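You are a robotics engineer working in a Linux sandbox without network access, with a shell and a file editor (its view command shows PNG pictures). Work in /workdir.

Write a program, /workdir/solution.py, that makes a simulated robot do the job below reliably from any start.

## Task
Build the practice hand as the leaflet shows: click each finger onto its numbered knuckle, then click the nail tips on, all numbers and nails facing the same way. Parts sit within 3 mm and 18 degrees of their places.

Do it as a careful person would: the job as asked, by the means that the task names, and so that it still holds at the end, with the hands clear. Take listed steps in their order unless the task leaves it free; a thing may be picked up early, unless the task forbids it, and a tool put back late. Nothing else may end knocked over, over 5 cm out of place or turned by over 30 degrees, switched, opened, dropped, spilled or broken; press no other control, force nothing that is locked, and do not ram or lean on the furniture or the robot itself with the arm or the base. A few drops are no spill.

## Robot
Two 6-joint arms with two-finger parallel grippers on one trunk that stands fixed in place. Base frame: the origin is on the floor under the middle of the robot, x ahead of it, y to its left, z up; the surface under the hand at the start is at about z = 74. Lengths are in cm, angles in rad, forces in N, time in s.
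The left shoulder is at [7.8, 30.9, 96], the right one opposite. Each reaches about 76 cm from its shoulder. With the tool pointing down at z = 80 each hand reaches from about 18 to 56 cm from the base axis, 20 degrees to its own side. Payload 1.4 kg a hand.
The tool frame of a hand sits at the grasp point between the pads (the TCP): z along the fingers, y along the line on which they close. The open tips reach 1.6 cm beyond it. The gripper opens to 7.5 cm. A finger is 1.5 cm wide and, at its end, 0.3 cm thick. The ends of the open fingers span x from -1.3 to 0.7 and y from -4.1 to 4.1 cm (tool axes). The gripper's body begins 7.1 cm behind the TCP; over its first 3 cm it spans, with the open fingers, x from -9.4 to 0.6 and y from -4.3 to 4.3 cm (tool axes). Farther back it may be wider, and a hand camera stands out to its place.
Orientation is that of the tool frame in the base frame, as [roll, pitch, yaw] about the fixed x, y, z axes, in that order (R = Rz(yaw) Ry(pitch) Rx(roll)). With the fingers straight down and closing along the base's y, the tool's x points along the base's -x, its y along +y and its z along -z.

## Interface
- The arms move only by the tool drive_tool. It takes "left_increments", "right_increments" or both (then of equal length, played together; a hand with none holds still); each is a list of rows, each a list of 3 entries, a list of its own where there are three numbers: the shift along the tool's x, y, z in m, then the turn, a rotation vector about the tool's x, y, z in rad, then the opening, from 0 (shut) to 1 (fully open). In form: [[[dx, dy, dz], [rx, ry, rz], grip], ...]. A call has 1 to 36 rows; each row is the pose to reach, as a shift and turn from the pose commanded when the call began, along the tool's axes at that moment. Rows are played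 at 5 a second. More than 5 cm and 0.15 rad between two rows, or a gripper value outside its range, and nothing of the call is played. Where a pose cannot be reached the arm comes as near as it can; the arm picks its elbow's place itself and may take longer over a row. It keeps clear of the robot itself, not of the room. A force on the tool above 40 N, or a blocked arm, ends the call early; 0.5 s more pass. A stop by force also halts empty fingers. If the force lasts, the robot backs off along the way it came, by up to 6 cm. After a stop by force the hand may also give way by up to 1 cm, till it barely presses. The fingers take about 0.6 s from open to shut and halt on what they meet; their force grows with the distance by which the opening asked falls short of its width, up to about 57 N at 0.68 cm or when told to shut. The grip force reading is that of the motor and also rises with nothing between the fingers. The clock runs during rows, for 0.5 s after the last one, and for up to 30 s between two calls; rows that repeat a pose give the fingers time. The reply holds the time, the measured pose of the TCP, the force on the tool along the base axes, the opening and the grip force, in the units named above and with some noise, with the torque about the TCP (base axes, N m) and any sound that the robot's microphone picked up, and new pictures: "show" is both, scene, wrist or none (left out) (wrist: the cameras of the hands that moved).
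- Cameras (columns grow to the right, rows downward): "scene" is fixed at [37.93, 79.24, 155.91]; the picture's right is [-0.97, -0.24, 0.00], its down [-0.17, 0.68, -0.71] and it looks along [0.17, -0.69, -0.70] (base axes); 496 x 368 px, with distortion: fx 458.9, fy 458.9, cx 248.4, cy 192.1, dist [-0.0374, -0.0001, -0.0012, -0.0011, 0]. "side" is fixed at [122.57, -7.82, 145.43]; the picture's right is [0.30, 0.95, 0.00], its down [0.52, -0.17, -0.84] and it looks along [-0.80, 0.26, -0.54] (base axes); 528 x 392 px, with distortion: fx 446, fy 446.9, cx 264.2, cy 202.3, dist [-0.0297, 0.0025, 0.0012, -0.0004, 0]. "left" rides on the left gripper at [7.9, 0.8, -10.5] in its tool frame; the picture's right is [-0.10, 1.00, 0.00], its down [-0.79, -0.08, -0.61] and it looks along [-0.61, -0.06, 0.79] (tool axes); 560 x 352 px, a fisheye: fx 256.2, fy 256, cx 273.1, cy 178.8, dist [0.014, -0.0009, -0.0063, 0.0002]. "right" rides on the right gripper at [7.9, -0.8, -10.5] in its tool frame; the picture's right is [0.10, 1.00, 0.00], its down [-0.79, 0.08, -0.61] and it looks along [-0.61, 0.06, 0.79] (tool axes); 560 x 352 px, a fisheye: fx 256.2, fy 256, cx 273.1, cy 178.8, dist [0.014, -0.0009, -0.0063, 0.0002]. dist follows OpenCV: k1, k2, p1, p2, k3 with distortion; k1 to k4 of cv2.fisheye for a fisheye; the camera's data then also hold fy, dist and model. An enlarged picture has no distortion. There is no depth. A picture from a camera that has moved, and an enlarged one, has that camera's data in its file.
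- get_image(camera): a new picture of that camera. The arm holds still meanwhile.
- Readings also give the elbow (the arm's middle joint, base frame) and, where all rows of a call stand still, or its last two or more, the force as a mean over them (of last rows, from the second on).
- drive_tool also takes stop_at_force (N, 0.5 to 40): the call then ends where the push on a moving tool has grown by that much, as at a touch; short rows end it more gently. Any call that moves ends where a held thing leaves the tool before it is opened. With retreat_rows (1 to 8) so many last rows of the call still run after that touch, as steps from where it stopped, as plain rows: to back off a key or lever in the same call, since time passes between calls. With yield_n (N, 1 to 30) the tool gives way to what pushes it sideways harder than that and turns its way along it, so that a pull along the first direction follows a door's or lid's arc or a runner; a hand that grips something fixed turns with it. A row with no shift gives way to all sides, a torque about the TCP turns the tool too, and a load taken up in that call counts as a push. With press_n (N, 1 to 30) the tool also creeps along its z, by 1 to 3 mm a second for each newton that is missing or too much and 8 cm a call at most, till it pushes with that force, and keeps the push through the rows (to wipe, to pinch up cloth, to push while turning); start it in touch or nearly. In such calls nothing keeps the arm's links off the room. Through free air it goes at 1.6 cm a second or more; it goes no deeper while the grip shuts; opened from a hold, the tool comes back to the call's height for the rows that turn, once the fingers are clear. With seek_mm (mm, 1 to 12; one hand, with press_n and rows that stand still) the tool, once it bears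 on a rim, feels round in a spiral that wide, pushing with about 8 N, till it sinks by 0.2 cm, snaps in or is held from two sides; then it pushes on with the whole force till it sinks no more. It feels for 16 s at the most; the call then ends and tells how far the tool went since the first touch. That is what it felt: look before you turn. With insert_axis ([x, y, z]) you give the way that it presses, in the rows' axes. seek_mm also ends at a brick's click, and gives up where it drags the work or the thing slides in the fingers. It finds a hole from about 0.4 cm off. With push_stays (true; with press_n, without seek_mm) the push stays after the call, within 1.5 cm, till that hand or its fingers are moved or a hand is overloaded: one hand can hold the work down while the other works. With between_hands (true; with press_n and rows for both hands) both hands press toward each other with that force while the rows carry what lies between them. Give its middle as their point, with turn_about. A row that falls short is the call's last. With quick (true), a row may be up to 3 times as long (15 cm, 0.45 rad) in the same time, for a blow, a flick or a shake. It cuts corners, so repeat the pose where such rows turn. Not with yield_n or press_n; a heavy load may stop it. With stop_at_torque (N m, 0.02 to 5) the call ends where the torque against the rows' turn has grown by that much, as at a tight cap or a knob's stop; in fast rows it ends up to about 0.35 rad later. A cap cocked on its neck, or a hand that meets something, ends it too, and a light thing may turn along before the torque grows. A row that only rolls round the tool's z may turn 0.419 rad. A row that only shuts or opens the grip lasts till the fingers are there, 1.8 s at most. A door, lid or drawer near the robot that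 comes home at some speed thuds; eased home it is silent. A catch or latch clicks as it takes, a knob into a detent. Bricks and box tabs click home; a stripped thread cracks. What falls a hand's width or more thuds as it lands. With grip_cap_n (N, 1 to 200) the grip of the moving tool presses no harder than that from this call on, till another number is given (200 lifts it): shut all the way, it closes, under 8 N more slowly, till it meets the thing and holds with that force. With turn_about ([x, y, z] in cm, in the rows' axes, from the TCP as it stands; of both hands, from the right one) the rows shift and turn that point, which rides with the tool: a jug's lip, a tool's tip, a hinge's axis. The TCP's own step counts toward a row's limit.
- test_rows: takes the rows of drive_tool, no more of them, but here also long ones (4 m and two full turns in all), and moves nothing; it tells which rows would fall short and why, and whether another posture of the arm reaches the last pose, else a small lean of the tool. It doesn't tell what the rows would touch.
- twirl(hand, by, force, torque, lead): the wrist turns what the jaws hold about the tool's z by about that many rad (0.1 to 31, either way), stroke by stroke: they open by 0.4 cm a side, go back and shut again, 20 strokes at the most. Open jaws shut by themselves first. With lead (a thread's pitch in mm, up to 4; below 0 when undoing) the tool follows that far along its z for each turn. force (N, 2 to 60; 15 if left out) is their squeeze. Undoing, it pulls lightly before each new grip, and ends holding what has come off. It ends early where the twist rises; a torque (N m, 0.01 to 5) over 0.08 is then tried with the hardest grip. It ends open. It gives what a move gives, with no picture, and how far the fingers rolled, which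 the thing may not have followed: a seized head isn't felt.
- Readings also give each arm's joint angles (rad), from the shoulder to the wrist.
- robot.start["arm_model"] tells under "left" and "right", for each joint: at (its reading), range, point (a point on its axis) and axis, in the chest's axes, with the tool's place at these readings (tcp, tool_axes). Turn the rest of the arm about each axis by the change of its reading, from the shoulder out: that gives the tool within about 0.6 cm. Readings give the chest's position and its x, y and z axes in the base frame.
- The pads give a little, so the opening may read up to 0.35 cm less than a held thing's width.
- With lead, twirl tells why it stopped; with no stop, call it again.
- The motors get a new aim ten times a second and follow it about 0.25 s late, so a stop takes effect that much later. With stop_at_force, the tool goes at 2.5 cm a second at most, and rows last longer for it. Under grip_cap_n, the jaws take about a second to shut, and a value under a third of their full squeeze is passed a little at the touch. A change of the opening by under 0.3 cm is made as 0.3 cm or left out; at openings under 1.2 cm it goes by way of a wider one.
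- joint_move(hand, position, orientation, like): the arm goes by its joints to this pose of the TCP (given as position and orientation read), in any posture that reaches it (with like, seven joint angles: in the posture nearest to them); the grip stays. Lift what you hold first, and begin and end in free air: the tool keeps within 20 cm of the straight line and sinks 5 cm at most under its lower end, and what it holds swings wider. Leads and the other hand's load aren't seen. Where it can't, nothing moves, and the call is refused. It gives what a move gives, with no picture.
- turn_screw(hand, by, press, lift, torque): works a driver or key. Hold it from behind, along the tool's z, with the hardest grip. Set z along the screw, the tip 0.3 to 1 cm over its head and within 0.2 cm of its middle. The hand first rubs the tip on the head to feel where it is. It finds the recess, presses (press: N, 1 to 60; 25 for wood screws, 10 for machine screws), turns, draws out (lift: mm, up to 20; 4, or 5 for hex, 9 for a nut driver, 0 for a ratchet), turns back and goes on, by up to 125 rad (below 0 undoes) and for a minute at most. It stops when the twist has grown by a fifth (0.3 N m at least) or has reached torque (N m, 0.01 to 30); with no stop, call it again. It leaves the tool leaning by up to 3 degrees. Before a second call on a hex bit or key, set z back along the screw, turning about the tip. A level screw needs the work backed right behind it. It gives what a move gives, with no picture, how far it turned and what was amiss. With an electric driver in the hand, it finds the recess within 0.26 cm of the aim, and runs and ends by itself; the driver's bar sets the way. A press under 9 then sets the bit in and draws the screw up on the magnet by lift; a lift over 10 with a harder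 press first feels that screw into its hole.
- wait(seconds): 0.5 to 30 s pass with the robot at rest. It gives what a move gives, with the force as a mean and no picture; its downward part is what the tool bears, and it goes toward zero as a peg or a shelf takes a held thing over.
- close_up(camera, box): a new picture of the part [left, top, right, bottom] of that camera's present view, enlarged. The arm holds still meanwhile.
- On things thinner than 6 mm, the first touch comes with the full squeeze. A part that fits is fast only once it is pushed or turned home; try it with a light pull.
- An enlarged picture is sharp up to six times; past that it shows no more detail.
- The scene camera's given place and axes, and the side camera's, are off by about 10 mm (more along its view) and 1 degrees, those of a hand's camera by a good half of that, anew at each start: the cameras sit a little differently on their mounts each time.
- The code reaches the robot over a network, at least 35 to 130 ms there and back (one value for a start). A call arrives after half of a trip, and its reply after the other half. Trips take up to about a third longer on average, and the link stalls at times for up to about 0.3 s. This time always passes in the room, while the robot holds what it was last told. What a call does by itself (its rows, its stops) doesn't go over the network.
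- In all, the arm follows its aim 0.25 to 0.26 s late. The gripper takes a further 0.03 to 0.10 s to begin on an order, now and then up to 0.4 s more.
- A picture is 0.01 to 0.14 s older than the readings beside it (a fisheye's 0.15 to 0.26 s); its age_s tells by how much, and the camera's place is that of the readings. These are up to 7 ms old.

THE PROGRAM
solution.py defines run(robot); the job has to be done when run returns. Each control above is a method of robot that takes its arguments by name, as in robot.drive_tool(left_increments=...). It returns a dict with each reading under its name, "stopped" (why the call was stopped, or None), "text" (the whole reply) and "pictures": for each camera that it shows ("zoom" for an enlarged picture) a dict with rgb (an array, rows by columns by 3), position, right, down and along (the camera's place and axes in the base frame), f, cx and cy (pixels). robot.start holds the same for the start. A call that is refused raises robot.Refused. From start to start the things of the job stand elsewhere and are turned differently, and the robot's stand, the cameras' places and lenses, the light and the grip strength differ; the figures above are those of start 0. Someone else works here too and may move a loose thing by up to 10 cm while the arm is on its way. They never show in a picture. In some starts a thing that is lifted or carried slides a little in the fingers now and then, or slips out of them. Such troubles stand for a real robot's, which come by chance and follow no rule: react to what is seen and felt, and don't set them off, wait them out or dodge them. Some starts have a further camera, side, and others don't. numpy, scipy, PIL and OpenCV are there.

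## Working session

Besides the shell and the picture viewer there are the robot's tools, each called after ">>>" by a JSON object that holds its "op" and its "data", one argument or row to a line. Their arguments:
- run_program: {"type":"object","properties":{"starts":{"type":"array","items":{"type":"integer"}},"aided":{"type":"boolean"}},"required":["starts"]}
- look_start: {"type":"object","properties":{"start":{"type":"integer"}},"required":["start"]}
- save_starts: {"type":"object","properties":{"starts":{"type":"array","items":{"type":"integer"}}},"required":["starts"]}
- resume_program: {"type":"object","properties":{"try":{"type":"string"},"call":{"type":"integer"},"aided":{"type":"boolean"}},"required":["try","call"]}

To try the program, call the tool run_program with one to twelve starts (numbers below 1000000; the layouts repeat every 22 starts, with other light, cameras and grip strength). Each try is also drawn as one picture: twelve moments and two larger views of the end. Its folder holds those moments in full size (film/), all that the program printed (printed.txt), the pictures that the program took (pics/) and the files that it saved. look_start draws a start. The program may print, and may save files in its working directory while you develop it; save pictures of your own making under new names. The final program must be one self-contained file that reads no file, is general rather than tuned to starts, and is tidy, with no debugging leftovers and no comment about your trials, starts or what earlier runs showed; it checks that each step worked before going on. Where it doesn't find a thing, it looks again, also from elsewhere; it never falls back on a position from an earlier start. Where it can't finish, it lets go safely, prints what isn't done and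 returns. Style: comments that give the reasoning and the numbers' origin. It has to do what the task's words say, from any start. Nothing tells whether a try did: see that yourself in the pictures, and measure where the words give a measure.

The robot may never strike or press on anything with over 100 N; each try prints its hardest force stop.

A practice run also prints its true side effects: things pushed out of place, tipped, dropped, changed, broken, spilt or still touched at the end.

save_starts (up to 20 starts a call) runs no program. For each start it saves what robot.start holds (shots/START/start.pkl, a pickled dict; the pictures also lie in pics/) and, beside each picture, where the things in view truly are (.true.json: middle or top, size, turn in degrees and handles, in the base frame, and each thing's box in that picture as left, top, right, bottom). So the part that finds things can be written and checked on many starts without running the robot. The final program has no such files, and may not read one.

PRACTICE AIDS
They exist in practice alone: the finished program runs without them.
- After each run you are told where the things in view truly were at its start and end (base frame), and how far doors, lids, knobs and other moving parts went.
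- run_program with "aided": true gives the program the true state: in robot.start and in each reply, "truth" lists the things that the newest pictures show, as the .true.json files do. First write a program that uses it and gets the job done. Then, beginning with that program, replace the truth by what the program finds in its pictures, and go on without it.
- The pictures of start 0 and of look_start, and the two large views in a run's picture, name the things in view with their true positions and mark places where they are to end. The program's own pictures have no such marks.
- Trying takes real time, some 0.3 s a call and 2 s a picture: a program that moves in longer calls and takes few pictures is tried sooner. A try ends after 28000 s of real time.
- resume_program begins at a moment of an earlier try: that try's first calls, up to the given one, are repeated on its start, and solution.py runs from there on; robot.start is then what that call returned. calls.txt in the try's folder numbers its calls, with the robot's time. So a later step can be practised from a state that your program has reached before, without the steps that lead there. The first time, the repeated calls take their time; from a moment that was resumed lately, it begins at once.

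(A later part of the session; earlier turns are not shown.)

View /workdir/pics/a.png

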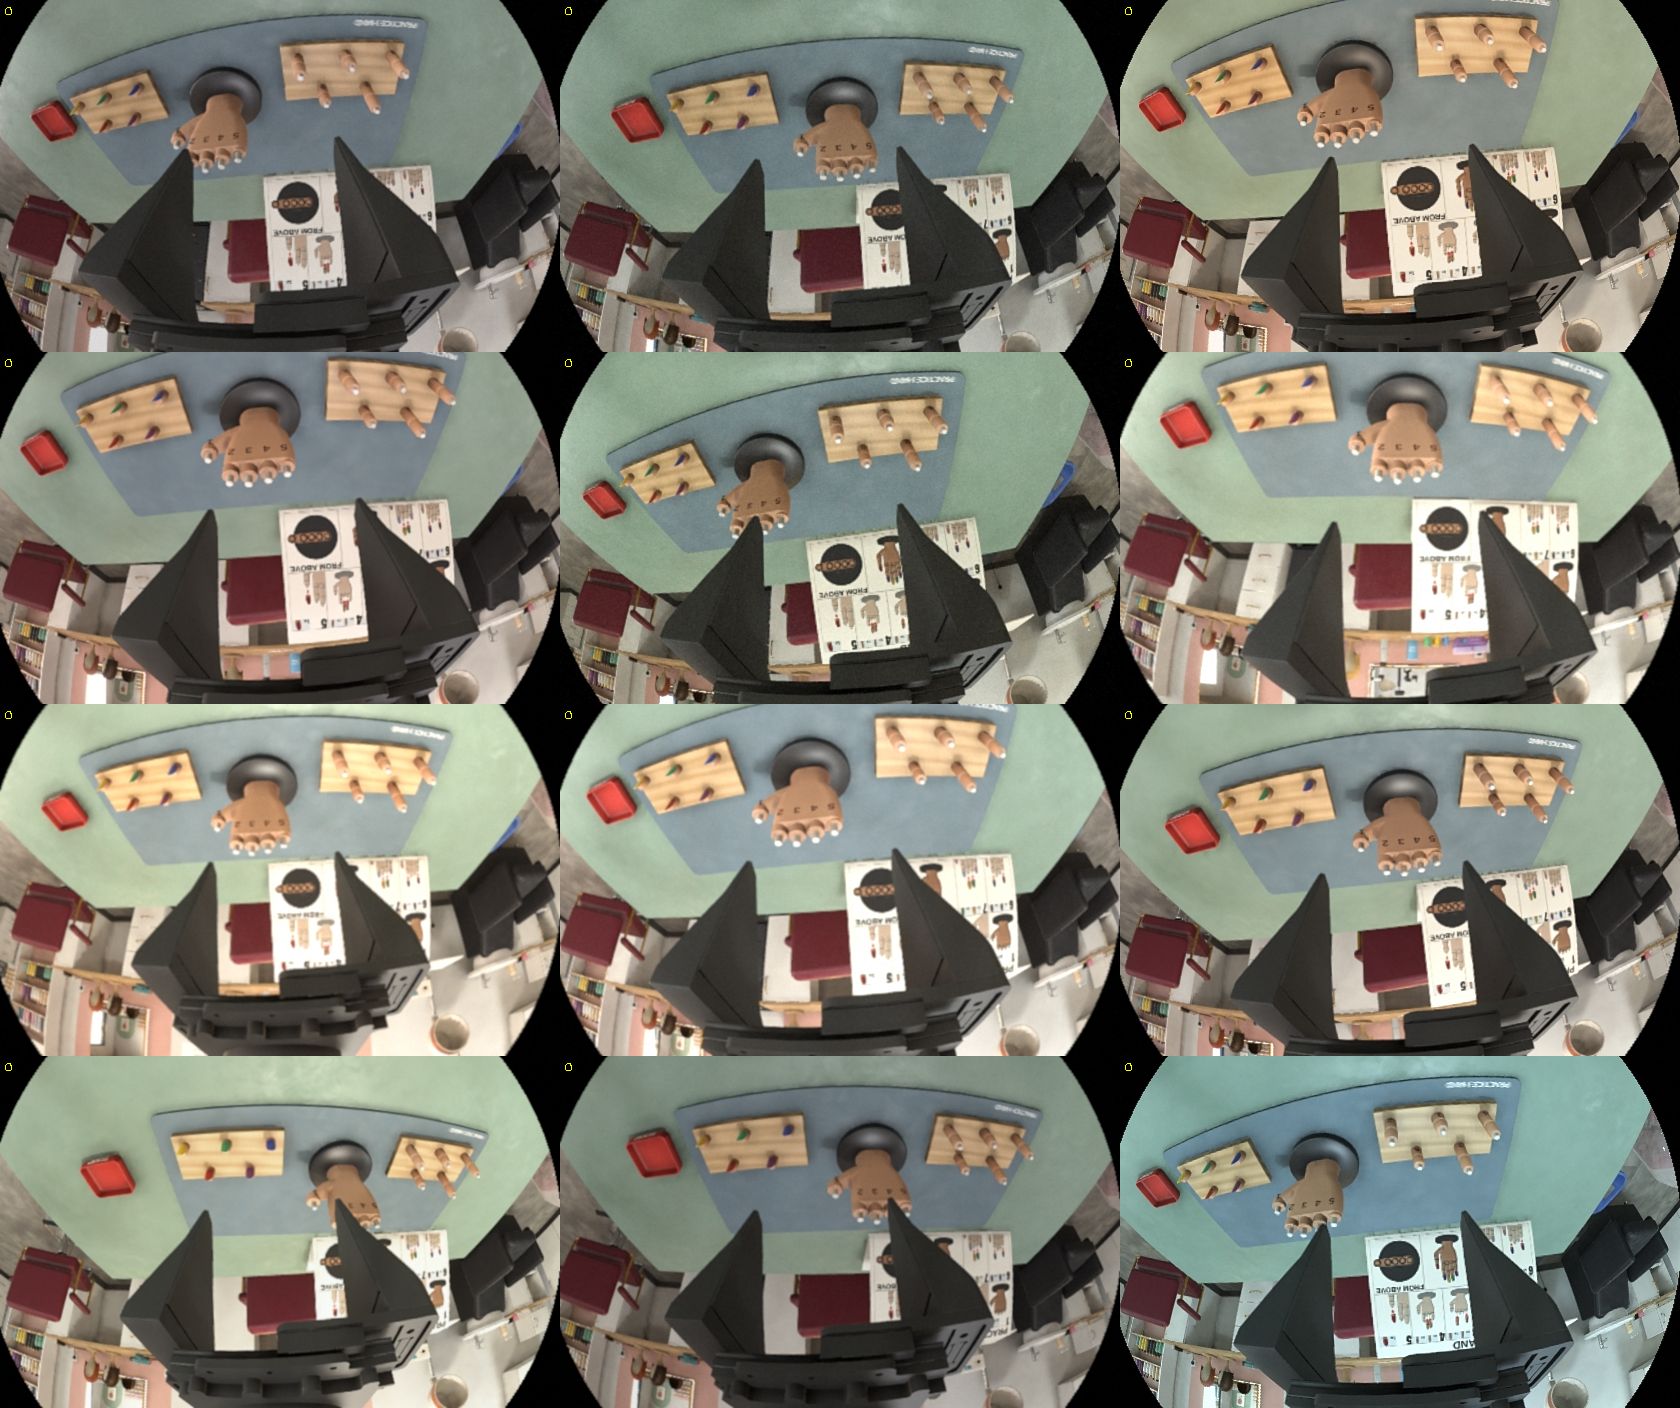

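```bash
cd /workdir; ls; ls src dev runs; cat src/a_core.py
```

```text
dev
mont.py
overview.txt
pics
runs
shots
solution.py
src
start0
dev:
ba0.py
base.py
clear.py
clear2.py
e1.py
e2.py
err0.py
g1.pkl
g2.pkl
geo0.py
geo1.py
geo2.py
geo3.py
geo4.py
kin.py
lay.py
p0.pkl
reach.py
reach2.py
vis0.py

runs:
003_start3
004_start3
005_start3
006_start3
007_start3
008_start3
009_start3
010_start3
011_start3
011_start5
011_start8
012_start0
012_start1
012_start12
012_start15
012_start17
012_start19
012_start2
012_start21
012_start4
012_start5
012_start7
012_start8

src:
a_core.py
b_arm.py
e3.py
e4.py
e5.py
e6.py
e7.py
ej.py
x_dbg.py
import cv2
import numpy as np
from scipy.spatial.transform import Rotation

# ---------------------------------------------------------------- poses


def turn(v):
    return cv2.Rodrigues(np.asarray(v, float))[0]


def turn_vector(R):
    return Rotation.from_matrix(R).as_rotvec()


def pose(p=(0, 0, 0), R=np.eye(3)):
    T = np.eye(4)
    T[:3, :3], T[:3, 3] = R, p
    return T


def inverse(T):
    return pose(-T[:3, :3].T @ T[:3, 3], T[:3, :3].T)


def apply(T, P):
    return np.asarray(P, float) @ T[:3, :3].T + T[:3, 3]


def unit(v):
    return v / (np.linalg.norm(v, axis=-1, keepdims=True) + 1e-12)


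def nudge(T, d):
    """T shifted by d[:3] and turned by d[3:], in its own axes."""
    return T @ pose(d[:3], turn(d[3:]))


def offset(A, B):
    """The nudge that takes pose A to pose B."""
    D = inverse(A) @ B
    return np.r_[D[:3, 3], turn_vector(D[:3, :3])]


def leaning(azimuth, tilt):
    """Tool axes with the fingers leaning from straight down toward an azimuth (degrees), closing level."""
    return turn([0, 0, np.radians(azimuth)]) @ turn([0, -np.radians(tilt), 0]) @ np.diag([-1., 1, -1])


# ---------------------------------------------------------------- shapes

class Solid:
    """A stack of convex rings. Knows its visible edges and what it hides."""

    def __init__(self, rings, creases=(), skip=(), boxy=False, traced=True):
        rings = np.asarray(rings, float)
        self.traced, self.boxy = traced, boxy
        mid = rings.mean(1, keepdims=True)
        cap = np.ones_like(rings[:1])
        V = self.corners = np.concatenate([mid[:1] * cap, rings, mid[-1:] * cap])
        W = np.roll(V, -1, 1)
        N = unit(np.cross(W[1:] - V[:-1], V[1:] - W[:-1]))
        self.normals = N * np.sign(N[0, 0] @ (mid[0, 0] - mid[-1, 0]))
        self.levels = (self.normals * (V[1:] + V[:-1] + W[1:] + W[:-1]) / 4).sum(-1)
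        self.crease = np.isin(np.arange(len(rings)), creases)
        self.used = ~np.isin(np.arange(len(rings)), skip)
        # Each slice between two rings is convex. It is taken a little small, so as not to hide its own edges.
        up = self.normals[-1, 0]
        h = mid[:, 0] @ up
        self.wall_normals = np.concatenate([self.normals[1:-1], np.tile([up, -up], (len(h) - 1, 1, 1))], 1)
        self.wall_levels = np.c_[self.levels[1:-1] - 0.015, h[1:] + 1e-3, 1e-3 - h[:-1]]
        self.wall_levels[-1, -2] -= 0.015
        self.wall_levels[0, -1] -= 0.015
        self.centre = mid.mean((0, 1))
        self.radius = np.linalg.norm(rings - self.centre, axis=-1).max()

    def edges(self, eye):
        """Both ends of the outlines and creases that face the eye."""
        front = self.normals @ eye > self.levels
        V, W = self.corners, np.roll(self.corners, -1, 1)
        a, b = front[1:-1], np.roll(front[1:-1], 1, 1)
        along = (a != b) | (a & b & self.boxy)
        around = ((front[1:] != front[:-1]) | (front[1:] & self.crease[:, None])) & self.used[:, None]
        return np.r_[V[1:-2][along], V[1:-1][around]], np.r_[V[2:-1][along], W[1:-1][around]]

    def hides(self, eye, P, grow=0.):
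        d, w = P - eye, self.centre - eye
        a, r = unit(d) @ w, self.radius + grow
        near = np.nonzero((w @ w - a * a < r * r) & (a - r < np.linalg.norm(d, axis=1)))[0]
        hidden = np.zeros(len(P), bool)
        if len(near):
            rate = np.einsum('bpk,nk->nbp', self.wall_normals, d[near])
            t = (self.wall_levels + grow - self.wall_normals @ eye) / np.where(rate == 0, 1e-12, rate)
            hidden[near] = (np.where(rate < 0, t, 0).max(2) < np.where(rate >= 0, t, 1).min(2)).any(1)
        return hidden


ROUND = np.c_[np.cos(np.arange(32) * np.pi / 16), np.sin(np.arange(32) * np.pi / 16)]


def lathe(profile, at=(0, 0, 0), **options):
    return Solid([np.c_[r * ROUND, np.full(32, z)] + at for r, z in profile], **options)


KNUCKLES = np.array([[0, -6.4, 9.4], [0, -3.225, 13.9], [0, -1.075, 14.3], [0, 1.075, 14.0], [0, 3.225, 13.2]])
KNUCKLE_RADII = [1.09, 0.985, 0.985, 0.985, 0.935]
LENGTHS = [3.6, 5.0, 6.0, 5.5, 4.0]
FINGER_RADII = [(1.02, 0.99, 1.05)] + 3 * [(0.92, 0.892, 0.922)] + [(0.855, 0.834, 0.86)]
FINGER_PEGS = [(-6.3, 19), (-6.3, 12), (-0.7, 22.5), (-6.3, 26), (-0.7, 15.5)]
NAIL_PEGS = [(-0.7, -23.5), (-6.3, -13), (-6.3, -27), (-6.3, -20), (-0.7, -16.5)]


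def peg(at, r, h, chamfer):
    return lathe([(r, 0), (r, h - chamfer), (r - chamfer, h)], at, creases=[1])


def finger(i, at=(0, 0, 0)):
    L, (base, waist, bulge) = LENGTHS[i], FINGER_RADII[i]
    body = lathe([(base, 0), (waist, 0.39 * L), (bulge, 0.567 * L), (0.81, L)], at, creases=[3], skip=[1, 2])
    return [body, peg(np.add(at, [0, 0, L]), 0.36, 0.8, 0.11)]


def nail(at=(0, 0, 0)):
    body = lathe([(0.82, 0), (0.816, 1.45), (0.74, 1.91), (0.53, 2.33)], at, creases=[3], skip=[1, 2])
    t = np.linspace(-1, 1, 9)
    plate = Solid([np.c_[0.66 * (t * w) ** 2 - 0.885, t * w, np.full(9, z)] + at for z, w in
                   [(0.8, 0.28), (1.0, 0.645), (1.63, 0.742), (2.5, 0.716), (3.17, 0.59), (3.69, 0.27)]])
    return [body, plate]


def stand():
    solids = [lathe([(5.96, 0), (5.96, 1.46), (5.7, 1.6)])]
    for at, r, foot in zip(KNUCKLES, KNUCKLE_RADII, [8.2] + 4 * [12.9]):
        solids.append(lathe([(r, foot - at[2]), (r, -0.1), (r - 0.1, 0)], at, creases=[1], skip=[0]))
        solids.append(peg(at, 0.425, 1.2, 0.13))
    oval = np.sign(ROUND) * abs(ROUND) ** 0.6
    palm = [(1.8, 2.6, 1.4), (1.6, 2.4, 4.5), (1.7, 3.7, 7), (1.5, 4.3, 10.5), (1.2, 4.2, 12.9)]
    solids.append(Solid([np.c_[oval * (a, b), np.full(32, z)] for a, b, z in palm], traced=False))
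    ball = [(1.3, -2, 4.8), (1.2, -4.5, 7), (1, -6, 8.5)]
    solids.append(Solid([np.c_[ROUND * (r, 1.3 * r) + (0, y), np.full(32, z)] for r, y, z in ball], traced=False))
    return solids


def block(y):
    square = np.array([(-1, -1), (1, -1), (1, 1), (-1, 1)])
    return Solid([np.c_[square * (4.8 - cut, 9.2 - cut) + (-3.5, y), np.full(4, z)]
                  for cut, z in [(0, 0), (0, 1.25), (0.15, 1.4)]], creases=[1], skip=[0])


def jaws(opening):
    rings = [(-3.6, -5.14, 0.24, 1.79), (-1.15, -2.93, 0.1, 0.77), (0.2, -1.7, 0.01, 0.53),
             (1.5, -0.45, 0.01, 0.31), (1.6, -0.35, 0.01, 0.26)]
    y = opening / 2
    return [Solid([[(back, s * (y + inner), z), (0.7, s * (y + inner), z), (0.7, s * (y + outer), z),
                    (back, s * (y + 0.6 * outer + 0.06), z)] for z, back, inner, outer in rings], boxy=True, skip=[0])
            for s in (-1, 1)]


# ---------------------------------------------------------------- matching shapes to pictures

class Picture:
    def __init__(self, shot):
        self.shot, self.rgb, self.f = shot, shot['rgb'], shot['f']
        self.fisheye = shot.get('model') == 'fisheye'
        self.centre = np.array([shot['cx'], shot['cy']])
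        self.size = np.array(self.rgb.shape[1::-1])
        axes = Rotation.from_matrix(np.c_[shot['right'], shot['down'], shot['along']]).as_matrix()
        self.place = pose(shot['position'], axes)
        smooth = cv2.GaussianBlur(self.rgb.astype(np.float32), (0, 0), 0.7 if self.fisheye else 1.1)
        r, g, b = cv2.split(2 * np.sqrt(smooth + 8))
        self.tones = np.dstack([(r + g + b) / 3, 1.5 * (r - g), (r + g) / 2 - b])

    def pixels(self, X):
        if self.fisheye:
            r = np.hypot(X[..., 0], X[..., 1]) + 1e-9
            t = np.arctan2(r, X[..., 2])
            gain = t * np.polyval([*self.shot['dist'][::-1], 1], t * t) / r
        else:
            gain = 1 / np.maximum(X[..., 2], 1e-3)
        return X[..., :2] * gain[..., None] * (self.f, self.shot.get('fy', self.f)) + self.centre

    def holds(self, u, margin=3):
        ok = ((u > margin) & (u < self.size - 1 - margin)).all(-1)
        return ok & (np.linalg.norm(u - self.centre, axis=-1) < 1.04 * self.f) if self.fisheye else ok

    def outline(self, solids, T, screens=(), gap=5, margin=3):
        eye, found = inverse(T)[:3, 3], []
        for solid in solids:
            if solid.traced:
                a, b = solid.edges(eye)
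                ray = (a + b) / 2 - eye
                length = self.f * np.linalg.norm(np.cross(b - a, ray), axis=1) / (ray * ray).sum(1)
                run = np.cumsum(length)
                at = np.arange(gap / 2, length.sum(), gap)
                k = np.searchsorted(run, at - 1e-6)
                found.append(np.c_[b[k] - ((run[k] - at) / length[k])[:, None] * (b - a)[k], unit((b - a)[k])])
        S = np.concatenate(found)
        X = apply(T, S[:, :3])
        S = S[(X[:, 2] > 2) & self.holds(self.pixels(X), margin)]
        for solid in solids:
            S = S[~solid.hides(eye, S[:, :3])]
        for group, place, grow in screens:
            for solid in group:
                S = S[~solid.hides(inverse(place)[:3, 3], apply(inverse(place) @ T, S[:, :3]), grow)]
        return S

    def trace(self, S, T):
        u = self.pixels(apply(T, S[:, :3]))
        return u, unit(self.pixels(apply(T, S[:, :3] + 0.01 * S[:, 3:])) - u)[:, ::-1] * (1, -1)

    def nearest_edge(self, u, n, spread):
        reach = int(np.ceil(2.5 * spread)) + 1
        steps = np.arange(-reach - 1, reach + 2)
        line = 0
        for side in (-1.5, 0, 1.5):
            q = (u[:, None] + steps[:, None] * n[:, None] + side * n[:, None, ::-1] * (1, -1)).astype(np.float32)
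            line = line + cv2.remap(self.tones, q, None, cv2.INTER_LINEAR, borderMode=cv2.BORDER_REPLICATE) / 3
        g = np.linalg.norm(line[:, 2:] - line[:, :-2], axis=2)
        before, mid, after = g[:, :-2], g[:, 1:-1], g[:, 2:]
        peak = (mid >= before) & (mid > after)
        off = steps[2:-2] + peak * 0.5 * (before - after) / np.minimum(before - 2 * mid + after, -1e-6)
        score = peak * mid ** 2 / (mid ** 2 + 1.44) * np.exp(-0.5 * (off / spread) ** 2)
        best = np.arange(len(u)), score.argmax(1)
        return off[best], score[best]

    def edge_maps(self, blur):
        gx, gy = cv2.Sobel(self.tones, -1, 1, 0) / 4, cv2.Sobel(self.tones, -1, 0, 1) / 4
        a, b, c = (gx * gx).sum(2), (gy * gy).sum(2), (gx * gy).sum(2)
        strength, angle = (a + b) / (a + b + 1.44), np.arctan2(2 * c, a - b)
        maps = []
        for k in range(12):
            m = (strength * np.maximum(np.cos(angle - k * np.pi / 6), 0) ** 3).astype(np.float32)
            m = cv2.GaussianBlur(cv2.dilate(m, np.ones((2 * blur + 1,) * 2)), (0, 0), blur)
            maps.append(m - 0.7 * cv2.blur(m, (12 * blur + 1,) * 2))
        return np.array(maps)

    def search(self, solids, T, about, reach, screens=(), rolls=(0,), scales=(1,), blur=2):
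        pivot = apply(T, about)
        S = self.outline(solids, T, screens, gap=7, margin=-reach / 2)
        pad = 2 * reach + 120
        maps = np.pad(self.edge_maps(blur), ((0, 0), (pad, pad), (pad, pad)))
        best = -np.inf, T, np.zeros(2)
        for roll in rolls:
            for scale in scales:
                trial = pose(pivot * (scale - 1), turn(unit(pivot) * roll)) @ T
                u, n = self.trace(S, trial)
                bins = np.round(np.arctan2(n[:, 1], n[:, 0]) * 12 / np.pi).astype(int) % 12
                votes = np.zeros((2 * reach // blur + 1,) * 2)
                for (x, y), k in zip(np.round(u).astype(int) + pad, bins):
                    if reach <= x < maps.shape[2] - reach and reach <= y < maps.shape[1] - reach:
                        votes += maps[k, y - reach:y + reach + 1:blur, x - reach:x + reach + 1:blur]
                if votes.max() > best[0]:
                    row, column = np.unravel_index(votes.argmax(), votes.shape)
                    best = votes.max(), trial, np.array([column, row]) * blur - reach
        _, T, shift = best
        goal = self.pixels(pivot) + shift
        for _ in range(4):
            X = apply(T, about)
            u = self.pixels(X)
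            slope = np.array([self.pixels(turn(1e-4 * a) @ X) - u for a in np.eye(3)]).T / 1e-4
            T = pose(R=turn(np.linalg.pinv(slope, 1e-3) @ (goal - u))) @ T
        return T

    def fit(self, solids, T, expected, doubt, screens=(), spreads=(5, 4, 3, 2.5, 2, 1.5, 1.2, 1, 1)):
        prior = np.linalg.inv(doubt)
        for k, spread in enumerate(spreads):
            if k % 3 == 0:
                S = self.outline(solids, T, screens)
                if len(S) < 12:
                    return expected, doubt, 0.
            u, n = self.trace(S, T)
            miss, score = self.nearest_edge(u, n, spread)
            J = np.array([((self.pixels(apply(nudge(T, d), S[:, :3])) - u) * n).sum(1) for d in 1e-4 * np.eye(6)]).T / 1e-4
            weighted = J.T * score / (1.5 * spread) ** 2
            info = prior + weighted @ J
            T = nudge(T, np.linalg.solve(info, weighted @ miss - prior @ offset(expected, T)))
        return T, np.linalg.inv(info), score.mean()


class Links:
    """Forward and inverse kinematics of one arm, from the robot's own arm model."""
    TURNING = [0, 1, 3, 4, 5, 6]

    def __init__(self, model, chest):
        self.home, self.limits = (np.array(model[k])[self.TURNING] for k in ('at', 'range'))
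        self.points = np.array(model['point'])[self.TURNING] + chest
        self.axes = unit(np.array(model['axis'])[self.TURNING])
        self.tool = pose(np.add(model['tcp'], chest), Rotation.from_matrix(np.array(model['tool_axes']).T).as_matrix())

    def forward(self, q, slopes=False):
        T, points, axes = np.eye(4), [], []
        for point, axis, angle in zip(self.points, self.axes, q - self.home):
            points.append(apply(T, point))
            axes.append(T[:3, :3] @ axis)
            R = turn(axis * angle)
            T = T @ pose(point - R @ point, R)
        T = T @ self.tool
        return (T, np.c_[np.cross(axes, T[:3, 3] - np.array(points)), axes].T) if slopes else T

    def solve(self, goal, q):
        """Joint angles for a pose, and what is missed (cm, with a radian counted as 20 cm)."""
        weight = np.repeat([1, 20], 3)
        for _ in range(60):
            T, J = self.forward(q, True)
            miss = weight * np.r_[goal[:3, 3] - T[:3, 3], turn_vector(goal[:3, :3] @ T[:3, :3].T)]
            if np.linalg.norm(miss) < 1e-3:
                break
            J = J * weight[:, None]
            step = np.linalg.solve(J.T @ J + 0.5 * np.eye(6), J.T @ miss)
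            q = np.clip(q + step / max(1, abs(step).max() / 0.4), *self.limits.T)
        return q, np.linalg.norm(miss)
```

```bash
cd /workdir; cat src/b_arm.py; cat src/x_dbg.py; cat src/ej.py
```

```text
STIFFNESS = np.array([80, 80, 80, 10, 10, 10.])


class Trouble(Exception):
    pass


class Belief:
    """Kalman estimate of the kit's place (x, y, z, yaw) and of each arm's joint reading errors."""

    def __init__(self):
        self.x = np.zeros(16)
        self.P = np.diag(np.r_[3, 3, 0.5, 0.1, np.tile([.02, .015, .02, .03, .04, .04], 2)] ** 2)

    def kit(self, x=None):
        x = self.x if x is None else x
        return pose(x[:3], turn([0, 0, x[3]]))

    def expect(self, view):
        T = view(self.x)
        H = np.array([offset(T, view(self.x + d)) for d in 1e-5 * np.eye(len(self.x))]).T / 1e-5
        return T, H, H @ self.P @ H.T

    def learn(self, view, seen, doubt):
        T, H, S = self.expect(view)
        gain = self.P @ H.T @ np.linalg.inv(S)
        self.P = self.P - gain @ (S - doubt) @ gain.T
        for _ in range(3):
            self.x = self.x + gain @ offset(view(self.x), seen)


class Arm:
    def __init__(self, robot, side, belief):
        self.robot, self.side, self.belief = robot, side, belief
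        self.links = Links(robot.start['arm_model'][side], robot.start['chest position'])
        self.slots = np.arange(6) + (4 if side == 'left' else 10)
        self.q, self.grip = self.links.home, 1.
        self.band = np.array([7, 18, 10, 16, 10, 10]) / 1000
        self.note(robot.start)
        self.aim = self.q
        self.told = self.mount = inverse(self.read) @ Picture(robot.start['pictures'][side]).place

    def note(self, reply):
        self.read = pose(reply[self.side + '_position'],
                         Rotation.from_euler('xyz', reply[self.side + '_orientation']).as_matrix())
        self.q = self.links.solve(self.read, self.q)[0]
        self.opening = reply[self.side + '_gripper_width']
        self.reply = reply
        return reply

    def tool(self, x=None):
        return self.links.forward(self.q + (self.belief.x if x is None else x)[self.slots])

    def play_rows(self, rows, **options):
        before = self.q
        reply = self.note(self.robot.drive_tool(
            **{self.side + '_increments': [[list(d[:3] / 100), list(d[3:]), float(self.grip)] for d in rows]}, **options))
        drift = 0.001 + 0.004 * min(1, 3 * abs(self.q - before).max())
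        self.belief.P[self.slots, self.slots] += drift ** 2
        return reply

    def steer(self, aims, **options):
        """Plays joint aims as rows."""
        for k in range(0, len(aims), 36):
            part, origin = aims[k:k + 36], self.links.forward(self.aim)
            reply = self.play_rows([offset(origin, self.links.forward(a)) for a in part], **options)
            self.aim = self.q if reply['stopped'] else part[-1]
            if reply['stopped']:
                break
        return reply

    def move(self, *goals, stride=2.5, rest=1, lead=1., free=True, **options):
        error = self.belief.x[self.slots]
        T, q, play, aims = self.tool(), self.q, self.aim - self.q, []
        for goal in goals:
            d = offset(T, goal)
            count = int(max(np.linalg.norm(d[:3]) / stride, np.linalg.norm(d[3:]) / 0.08)) + 1
            for k in range(1, count + 1):
                change = self.links.solve(nudge(T, d * k / count), q + error)[0] - error - q
                play = play + (np.sign(change) * self.band * lead - play) * np.minimum(1, abs(change) / 0.004)
                q = q + change
                aims.append(q + play)
            T = goal
        start, first = self.q, self.aim
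        reply = self.steer(aims + aims[-1:] * rest, **options)
        self.logged = (start, q, aims[-1] - first, self.q, first - start)
        if free:
            self.aim = self.q + np.clip(self.aim - self.q, -self.band, self.band)
        return reply

    def press(self, goal, force, rest=2):
        """Holds the tool at the goal while the soft joints are wound up to give a force at the TCP."""
        error = self.belief.x[self.slots]
        q = self.links.solve(goal, self.q + error)[0]
        aim = q - error + self.links.forward(q, True)[1][:3].T @ force / 100 / STIFFNESS
        d = offset(self.links.forward(self.aim), self.links.forward(aim))
        count = int(max(np.linalg.norm(d[:3]) / 2, np.linalg.norm(d[3:]) / 0.08)) + 1
        return self.steer([self.aim + (aim - self.aim) * min(1, k / count) for k in range(1, count + rest + 1)])

    def settle(self, goal, point=(0, 0, 0), level=0.1, height=0.15, tries=8):
        """Nudges the arm until a point of the tool is where the goal has it."""
        for k in range(tries + 1):
            miss = apply(goal, point) - apply(self.tool(), point)
            lean = np.linalg.norm(offset(goal, self.tool())[3:])
            if np.hypot(*miss[:2]) < level and abs(miss[2]) < height and lean < 0.03:
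                return True
            if k < tries:
                self.move(goal, lead=0.8)
        return False

    def open_to(self, width, rows=3, **options):
        self.grip = min(1., width / 7.5)
        return self.play_rows([np.zeros(6)] * rows, **options)

    def picture(self, centre=None, half=0):
        """The wrist camera's view; with a centre (camera axes) an enlarged part of it."""
        if centre is None:
            picture = Picture(self.robot.get_image(camera=self.side)['pictures'][self.side])
        else:
            whole = Picture(self.robot.start['pictures'][self.side])
            u = np.clip(whole.pixels(centre), half, whole.size - half)
            box = [float(v) for v in (*(u - half), *(u + half))]
            picture = Picture(self.robot.close_up(camera=self.side, box=box)['pictures']['zoom'])
        self.q = self.links.solve(picture.place @ inverse(self.told), self.q)[0]
        return picture

    def calibrate(self):
        picture, told, shape = Picture(self.robot.start['pictures'][self.side]), inverse(self.mount), jaws(7.5)
        tips = np.array([0, 0, 1.])
        found = picture.search(shape, told, tips, 24, scales=np.arange(0.88, 1.13, 0.03), blur=1)
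        found = pose(apply(found, tips) - told[:3, :3] @ tips, told[:3, :3])
        found, _, score = picture.fit(shape, found, found, np.diag([1, 1, 1, 1e-4, 1e-4, 1e-4]), spreads=(3, 2, 2, 1.5, 1.5, 1, 1, 1))
        self.mount = inverse(found)
        return score


# ---- dev hooks
import pickle, time as _time
np.set_printoptions(precision=2, suppress=True, linewidth=200)
_N = [0]; _LOG = []
def overlay(pic, items, name, k=1):
    im = pic.rgb[:, :, ::-1].copy()
    for solids, T, screens in items:
        S = pic.outline(solids, T, screens, gap=6)
        if not len(S): continue
        u, n = pic.trace(S, T); r, w = pic.nearest_edge(u, n, 1.2)
        for p, ww in zip(u, w): cv2.circle(im, tuple(np.round(p * 16).astype(int)), 12, (0, 255, 0) if ww > .3 else (0, 0, 255), -1, cv2.LINE_AA, 4)
    _N[0] += 1; f = 'v%03d_%s' % (_N[0], name)
    cv2.imwrite(f + '.png', im)
    d = dict(pic.shot); d['items'] = [T for _, T, _ in items]; pickle.dump(d, open(f + '.pkl', 'wb'))
_move = Arm.move
def _m(self, *a, **k):
    r = _move(self, *a, **k); _LOG.append((self.side,) + self.logged + (r['stopped'],)); pickle.dump(_LOG, open('moves.pkl', 'wb'))
    if r['stopped']: print('   STOPPED', r['stopped'])
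    return r
Arm.move = _m
def brief(r): return ' | '.join(l for l in r['text'].split('\n') if l and not l.startswith(('right_', 'chest', 'left_elbow', 'left_joint', 'left_ori', 'truth')))[:700]
def truth(r): return {t['name']: t for t in r.get('truth') or []}

def grasp(az, tilt, ahead, h):
    return pose([-ahead * np.cos(np.radians(az)), -ahead * np.sin(np.radians(az)), h], leaning(az, tilt))

class Job:
    def __init__(s, robot):
        s.robot = robot; s.B = Belief(); s.L = Arm(robot, 'left', s.B); print('calib', s.L.calibrate())
        t = truth(robot.start)['practice hand stand']; yaw = np.radians(t['yaw'] + 90)
        s.B.x[:4] = *(np.r_[t['centre'][:2], 74.8] + turn([0, 0, yaw]) @ [0, .75, 0]), yaw
        s.B.P[:4, :4] = np.diag([.1, .1, .05, .01]) ** 2
        s.at = {('f', i): np.r_[FINGER_PEGS[i], 1.4] for i in range(5)}; s.at.update({('n', i): np.r_[NAIL_PEGS[i], 1.4] for i in range(5)})
        s.fixed = stand() + [block(19), block(-20)]; s.held = None
    def shape(s, p, at=(0, 0, 0)): return finger(p[1], at) if p[0] == 'f' else nail(at)
    def solids(s): return s.fixed + [x for p, at in s.at.items() for x in s.shape(p, at)]
    def screens(s, a):
        out = [(jaws(a.opening), inverse(a.mount), .15)]
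        if s.held: out.append((s.shape(s.held[0]), inverse(a.mount) @ s.held[1], .1))
        return out
    def look(s, a, about, name, half=0, reach=0):
        view = lambda x: inverse(a.tool(x) @ a.mount) @ s.B.kit(x)
        pic = a.picture(apply(view(s.B.x), about), half) if half else a.picture()
        T0, H, S = s.B.expect(view); K = s.solids(); sc = s.screens(a)
        T = pic.search(K, T0, about, reach, sc, rolls=np.radians([-6, -4, -2, 0, 2, 4, 6] if reach > 30 else [0]), scales=(.94, 1, 1.06) if reach > 30 else (.97, 1, 1.03)) if reach else T0
        T, C, q = pic.fit(K, T, T0, S, sc)
        p0 = apply(inverse(s.B.kit()), a.tool()[:3, 3]); s.B.learn(view, T, C); p1 = apply(inverse(s.B.kit()), a.tool()[:3, 3])
        print(' look', name, 'q %.2f' % q, 'tcp', p1, 'corr', p1 - p0, 'dq', (s.B.x[a.slots] * 1000).round())
        items = [(K, T, sc)]
        if s.held and half:
            sh = s.shape(s.held[0]); Tp0 = inverse(a.mount) @ s.held[1]; scr = [sc[0], (K, T, .05)]
            Tp = pic.search(sh, Tp0, [0, 0, 1], 20, scr)
            Tp, Cp, qp = pic.fit(sh, Tp, Tp0, np.diag([.2, .2, .3, .04, .04, .01]) ** 2, scr)
            d = offset(Tp0, Tp); s.held = (s.held[0], a.mount @ Tp); items.append((sh, Tp, scr))
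            rel = inverse(T) @ Tp
            print('   part q %.2f' % qp, 'moved', d[:3], np.degrees(d[3:]), 'sd', np.sqrt(np.diag(Cp))[:3], 'base in kit', rel[:3, 3], 'rot', np.degrees(turn_vector(rel[:3, :3])))
        overlay(pic, items, name)
    def W(s, at, G): return s.B.kit() @ pose(at) @ G
    def pick(s, a, p, G, first=False):
        at = s.at[p]; a.grip = 4.2 / 7.5; top = LENGTHS[p[1]] + .8 if p[0] == 'f' else 3.7
        up = max(2.5, top + 3.2 - G[2, 3]) + 1.5 * first
        a.move(s.W(at + [0, 0, up + 6], G), s.W(at + [0, 0, up], G), rest=2)
        s.look(a, at + [0, 0, 2], 'hover', reach=40 if first else 20)
        a.settle(s.W(at + [0, 0, up], G), level=.3, height=.6)
        a.move(s.W(at, G), stride=1.2); a.settle(s.W(at, G), level=.2, height=.2)
        s.look(a, at + [0, 0, 2], 'near', reach=12)
        print('  settled', a.settle(s.W(at, G), level=.08, height=.12))
        r = a.open_to(0, rows=6); print(brief(r))
        s.look(a, at + [0, 0, 2], 'shut')
        s.held = (p, inverse(a.tool()) @ s.B.kit() @ pose(at)); del s.at[p]
        print('  grasp err', offset(inverse(G), s.held[1]))
        r = a.move(pose([0, 0, 2.]) @ a.tool(), stride=.5); print(brief(r))
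    def hover(s, a, dst, up):
        goal = lambda z: s.W(dst + [0, 0, z], inverse(s.held[1]))
        T = a.tool(); T[2, 3] = max(goal(up + 4)[2, 3], 100)
        a.move(T, pose([0, 0, T[2, 3] - goal(0)[2, 3]]) @ goal(0), goal(up + 1.5), rest=2)
        s.look(a, dst, 'stand', reach=24)
        a.settle(goal(up), s.held[1][:3, 3], level=.2, height=.2)
        s.look(a, dst + [0, 0, 2], 'zoom', half=80, reach=16)
        return goal
    def where(s, a): return (inverse(s.B.kit()) @ a.tool() @ s.held[1])[:3, 3]
```

```bash
cd /workdir; cat src/e6.py; echo ------; cat src/e7.py; echo -----; cat solution.py | tail -30; cat overview.txt | head -40; cat dev/lay.py; cat mont.py
```

```text
def run(robot):
    j = Job(robot); a = j.L; G = grasp(-30, 45, .6, 2); a.grip = .6; log = []
    at = np.array([-3., 1, 14.])
    a.move(j.W(at + [0, 0, 9], G), j.W(at, G), rest=2)
    j.look(a, [0, 0, 12], 'h', reach=40)
    a.settle(j.W(at, G), level=.3, height=.3); j.look(a, [0, 0, 12], 'h', reach=20)
    a.steer([a.q] * 2); base = a.aim.copy(); K = j.solids()
    for k, A in enumerate([.018, .032, .026, .045, .035, .035]):
        for f in (-1, -.33, .33, .67, 1, .33, -.33, -.67, -1, .3, 0):
            a.steer([base + np.eye(6)[k] * A * f] * 3)
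            if f in (.3, 0): continue
            view = lambda x: inverse(a.tool(x) @ a.mount) @ j.B.kit(x)
            pic = a.picture(); T0, H, S = j.B.expect(view); sc = j.screens(a)
            T = pic.search(K, T0, [0, 0, 12], 12, sc); T, C, q = pic.fit(K, T, T0, S * 9, sc)
            log.append((k, a.aim - base, a.q, offset(T0, T), H[:, a.slots], C, q))
    pickle.dump(log, open('hyst.pkl', 'wb'))
------
def run(robot):
    B = Belief(); L = Arm(robot, 'left', B); R = Arm(robot, 'right', B); L.calibrate()
    R.move(pose((26, -48, 103), leaning(0, 10)))
    out = []
    for p, az, t in [((37, 15, 103), 0, 17)]:
        L.move(pose(p, leaning(az, t)), rest=2); pic = L.picture(); out.append((pic.shot, L.tool() @ L.mount, L.mount))
        cv2.imwrite('o.png', pic.rgb[:, :, ::-1])
    pickle.dump(out, open('over.pkl', 'wb'))
-----
# ---- dev hooks
import pickle, time as _time
np.set_printoptions(precision=2, suppress=True, linewidth=200)
_N = [0]; _LOG = []
def overlay(pic, items, name, k=1):
    im = pic.rgb[:, :, ::-1].copy()
    for solids, T, screens in items:
        S = pic.outline(solids, T, screens, gap=6)
        if not len(S): continue
        u, n = pic.trace(S, T); r, w = pic.nearest_edge(u, n, 1.2)
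        for p, ww in zip(u, w): cv2.circle(im, tuple(np.round(p * 16).astype(int)), 12, (0, 255, 0) if ww > .3 else (0, 0, 255), -1, cv2.LINE_AA, 4)
    _N[0] += 1; f = 'v%03d_%s' % (_N[0], name)
    cv2.imwrite(f + '.png', im)
    d = dict(pic.shot); d['items'] = [T for _, T, _ in items]; pickle.dump(d, open(f + '.pkl', 'wb'))
_move = Arm.move
def _m(self, *a, **k):
    r = _move(self, *a, **k); _LOG.append((self.side,) + self.logged + (r['stopped'],)); pickle.dump(_LOG, open('moves.pkl', 'wb'))
    if r['stopped']: print('   STOPPED', r['stopped'])
    return r
Arm.move = _m
def brief(r): return ' | '.join(l for l in r['text'].split('\n') if l and not l.startswith(('right_', 'chest', 'left_elbow', 'left_joint', 'left_ori', 'truth')))[:700]
def truth(r): return {t['name']: t for t in r.get('truth') or []}
def run(robot):
    B = Belief(); L = Arm(robot, 'left', B); R = Arm(robot, 'right', B); L.calibrate()
    R.move(pose((26, -48, 103), leaning(0, 10)))
    out = []
    for p, az, t in [((37, 15, 103), 0, 17)]:
        L.move(pose(p, leaning(az, t)), rest=2); pic = L.picture(); out.append((pic.shot, L.tool() @ L.mount, L.mount))
        cv2.imwrite('o.png', pic.rgb[:, :, ::-1])
    pickle.dump(out, open('over.pkl', 'wb'))
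0 ['scene', 'right', 'left', 'side'] [28.54, 43.13, 100.44] [31.39, -23.81, 100.65] [0.0, 0.0, 96.01]
     blue nail tip [45.8, -6.3, 78.0] [1.6, 1.7, 3.7] -89.0 [76.2, 79.9]
     finger peg block [48.0, 25.8, 76.0] [18.4, 9.6, 2.4] -89.0 [74.8, 77.2]
     green nail tip [46.0, -13.3, 78.0] [1.6, 1.7, 3.7] -89.0 [76.2, 79.9]
     nail peg block [48.8, -13.2, 75.8] [18.4, 9.6, 2.0] -89.0 [74.8, 76.8]
     practice hand stand [51.9, 6.1, 82.5] [13.5, 12.0, 15.5] -89.0 [74.8, 90.3]
     practice index finger [45.3, 18.7, 79.1] [1.8, 1.8, 5.8] -89.0 [76.2, 82.0]
     practice little finger [50.8, 22.3, 78.6] [1.7, 1.6, 4.8] -89.0 [76.2, 81.0]
     practice middle finger [50.7, 29.3, 79.6] [1.8, 1.8, 6.8] -89.0 [76.2, 83.0]
     practice ring finger [45.0, 32.7, 79.3] [1.8, 1.8, 6.3] -89.0 [76.2, 82.5]
     practice thumb [45.2, 25.7, 78.4] [2.0, 1.9, 4.4] -89.0 [76.2, 80.6]
     purple nail tip [51.5, -9.7, 78.0] [1.6, 1.7, 3.7] -89.0 [76.2, 79.9]
     red nail tip [51.7, -16.7, 78.0] [1.6, 1.7, 3.7] -89.0 [76.2, 79.9]
     scrap tray [48.5, -32.5, 75.2] [10.0, 9.0, 2.4] -90.0 [74.0, 76.4]
     yellow nail tip [46.1, -20.3, 78.0] [1.6, 1.7, 3.7] -89.0 [76.2, 79.9]
1 ['scene', 'right', 'left', 'side'] [25.15, 47.46, 100.77] [25.47, -9.64, 100.75] [-0.01, -0.01, 95.99]
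     blue nail tip [46.3, 4.4, 78.0] [1.6, 1.7, 3.7] -90.0 [76.2, 79.9]
     finger peg block [49.3, 36.4, 76.0] [18.4, 9.6, 2.4] -90.0 [74.8, 77.2]
     green nail tip [46.2, -2.6, 78.0] [1.6, 1.7, 3.7] -90.0 [76.2, 79.9]
     nail peg block [49.1, -2.6, 75.8] [18.4, 9.6, 2.0] -90.0 [74.8, 76.8]
     practice hand stand [52.7, 16.6, 82.5] [13.5, 12.0, 15.5] -90.0 [74.8, 90.3]
     practice index finger [46.5, 29.4, 79.1] [1.8, 1.8, 5.8] -90.0 [76.2, 82.0]
     practice little finger [52.1, 32.9, 78.6] [1.7, 1.6, 4.8] -90.0 [76.2, 81.0]
     practice middle finger [52.1, 39.9, 79.6] [1.8, 1.8, 6.8] -90.0 [76.2, 83.0]
     practice ring finger [46.6, 43.4, 79.3] [1.8, 1.8, 6.3] -90.0 [76.2, 82.5]
     practice thumb [46.5, 36.4, 78.4] [2.0, 1.9, 4.4] -90.0 [76.2, 80.6]
     purple nail tip [51.9, 0.9, 78.0] [1.6, 1.7, 3.7] -90.0 [76.2, 79.9]
     red nail tip [51.8, -6.1, 78.0] [1.6, 1.7, 3.7] -90.0 [76.2, 79.9]
     scrap tray [48.5, -22.5, 75.2] [10.0, 9.0, 2.4] -90.0 [74.0, 76.4]
     yellow nail tip [46.2, -9.6, 78.0] [1.6, 1.7, 3.7] -90.0 [76.2, 79.9]
2 ['scene', 'right', 'left', 'side'] [27.2, 45.02, 100.48] [30.58, -13.05, 100.67] [-0.0, 0.01, 95.99]
     blue nail tip [44.3, -1.4, 78.0] [1.6, 1.7, 3.7] -92.0 [76.2, 79.9]
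     finger peg block [48.2, 30.5, 76.0] [18.4, 9.6, 2.4] -92.0 [74.8, 77.2]
     green nail tip [44.1, -8.4, 78.0] [1.6, 1.7, 3.7] -92.0 [76.2, 79.9]
     nail peg block [46.9, -8.5, 75.8] [18.4, 9.6, 2.0] -92.0 [74.8, 76.8]
     practice hand board [56.1, 11.2, 74.4] [65.0, 34.0, 0.8] -92.0 [74.0, 74.8]
     practice hand stand [51.1, 10.6, 82.5] [13.5, 12.0, 15.5] -92.0 [74.8, 90.3]
     practice index finger [45.2, 23.6, 79.1] [1.8, 1.8, 5.8] -92.0 [76.2, 82.0]
     practice little finger [50.9, 26.9, 78.6] [1.7, 1.6, 4.8] -92.0 [76.2, 81.0]
     practice middle finger [51.1, 33.9, 79.6] [1.8, 1.8, 6.8] -92.0 [76.2, 83.0]
exec(open('/workdir/src/a_core.py').read())
import pickle,json,glob
np.set_printoptions(precision=2, suppress=True, linewidth=220)
def layout(k):
    for f in glob.glob(f'/workdir/shots/{k}/pics/*.true.json'):
        for t in json.load(open(f))['things']:
            if t['name']=='practice hand stand':
                R=turn([0,0,np.radians(t['yaw']+90)]); return pose(np.r_[t['centre'][:2],t['foot_top_z'][0]]+R@[0,.75,0],R)
def start(k): return pickle.load(open(f'/workdir/shots/{k}/start.pkl','rb'))
def grasp(az,tilt,ahead,h): return pose([-ahead*np.cos(np.radians(az)),-ahead*np.sin(np.radians(az)),h],leaning(az,tilt))
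import sys, cv2, numpy as np
def mont(files, out, cols=3, scale=1.0, labels=True):
    ims=[cv2.imread(f) if isinstance(f,str) else f for f in files]
    ims=[cv2.resize(i,None,fx=scale,fy=scale,interpolation=cv2.INTER_CUBIC if scale>1 else cv2.INTER_AREA) for i in ims]
    H=max(i.shape[0] for i in ims); W=max(i.shape[1] for i in ims)
    rows=(len(ims)+cols-1)//cols
    M=np.zeros((rows*H,cols*W,3),np.uint8)
    for k,i in enumerate(ims):
        r,c=divmod(k,cols); M[r*H:r*H+i.shape[0],c*W:c*W+i.shape[1]]=i
        if labels and isinstance(files[k],str): cv2.putText(M,files[k].split('/')[-1][:-4],(c*W+3,r*H+14),0,0.5,(0,255,255),1)
    cv2.imwrite(out,M)
if __name__=='__main__':
    mont(sys.argv[4:],sys.argv[1],int(sys.argv[2]),float(sys.argv[3]))
```

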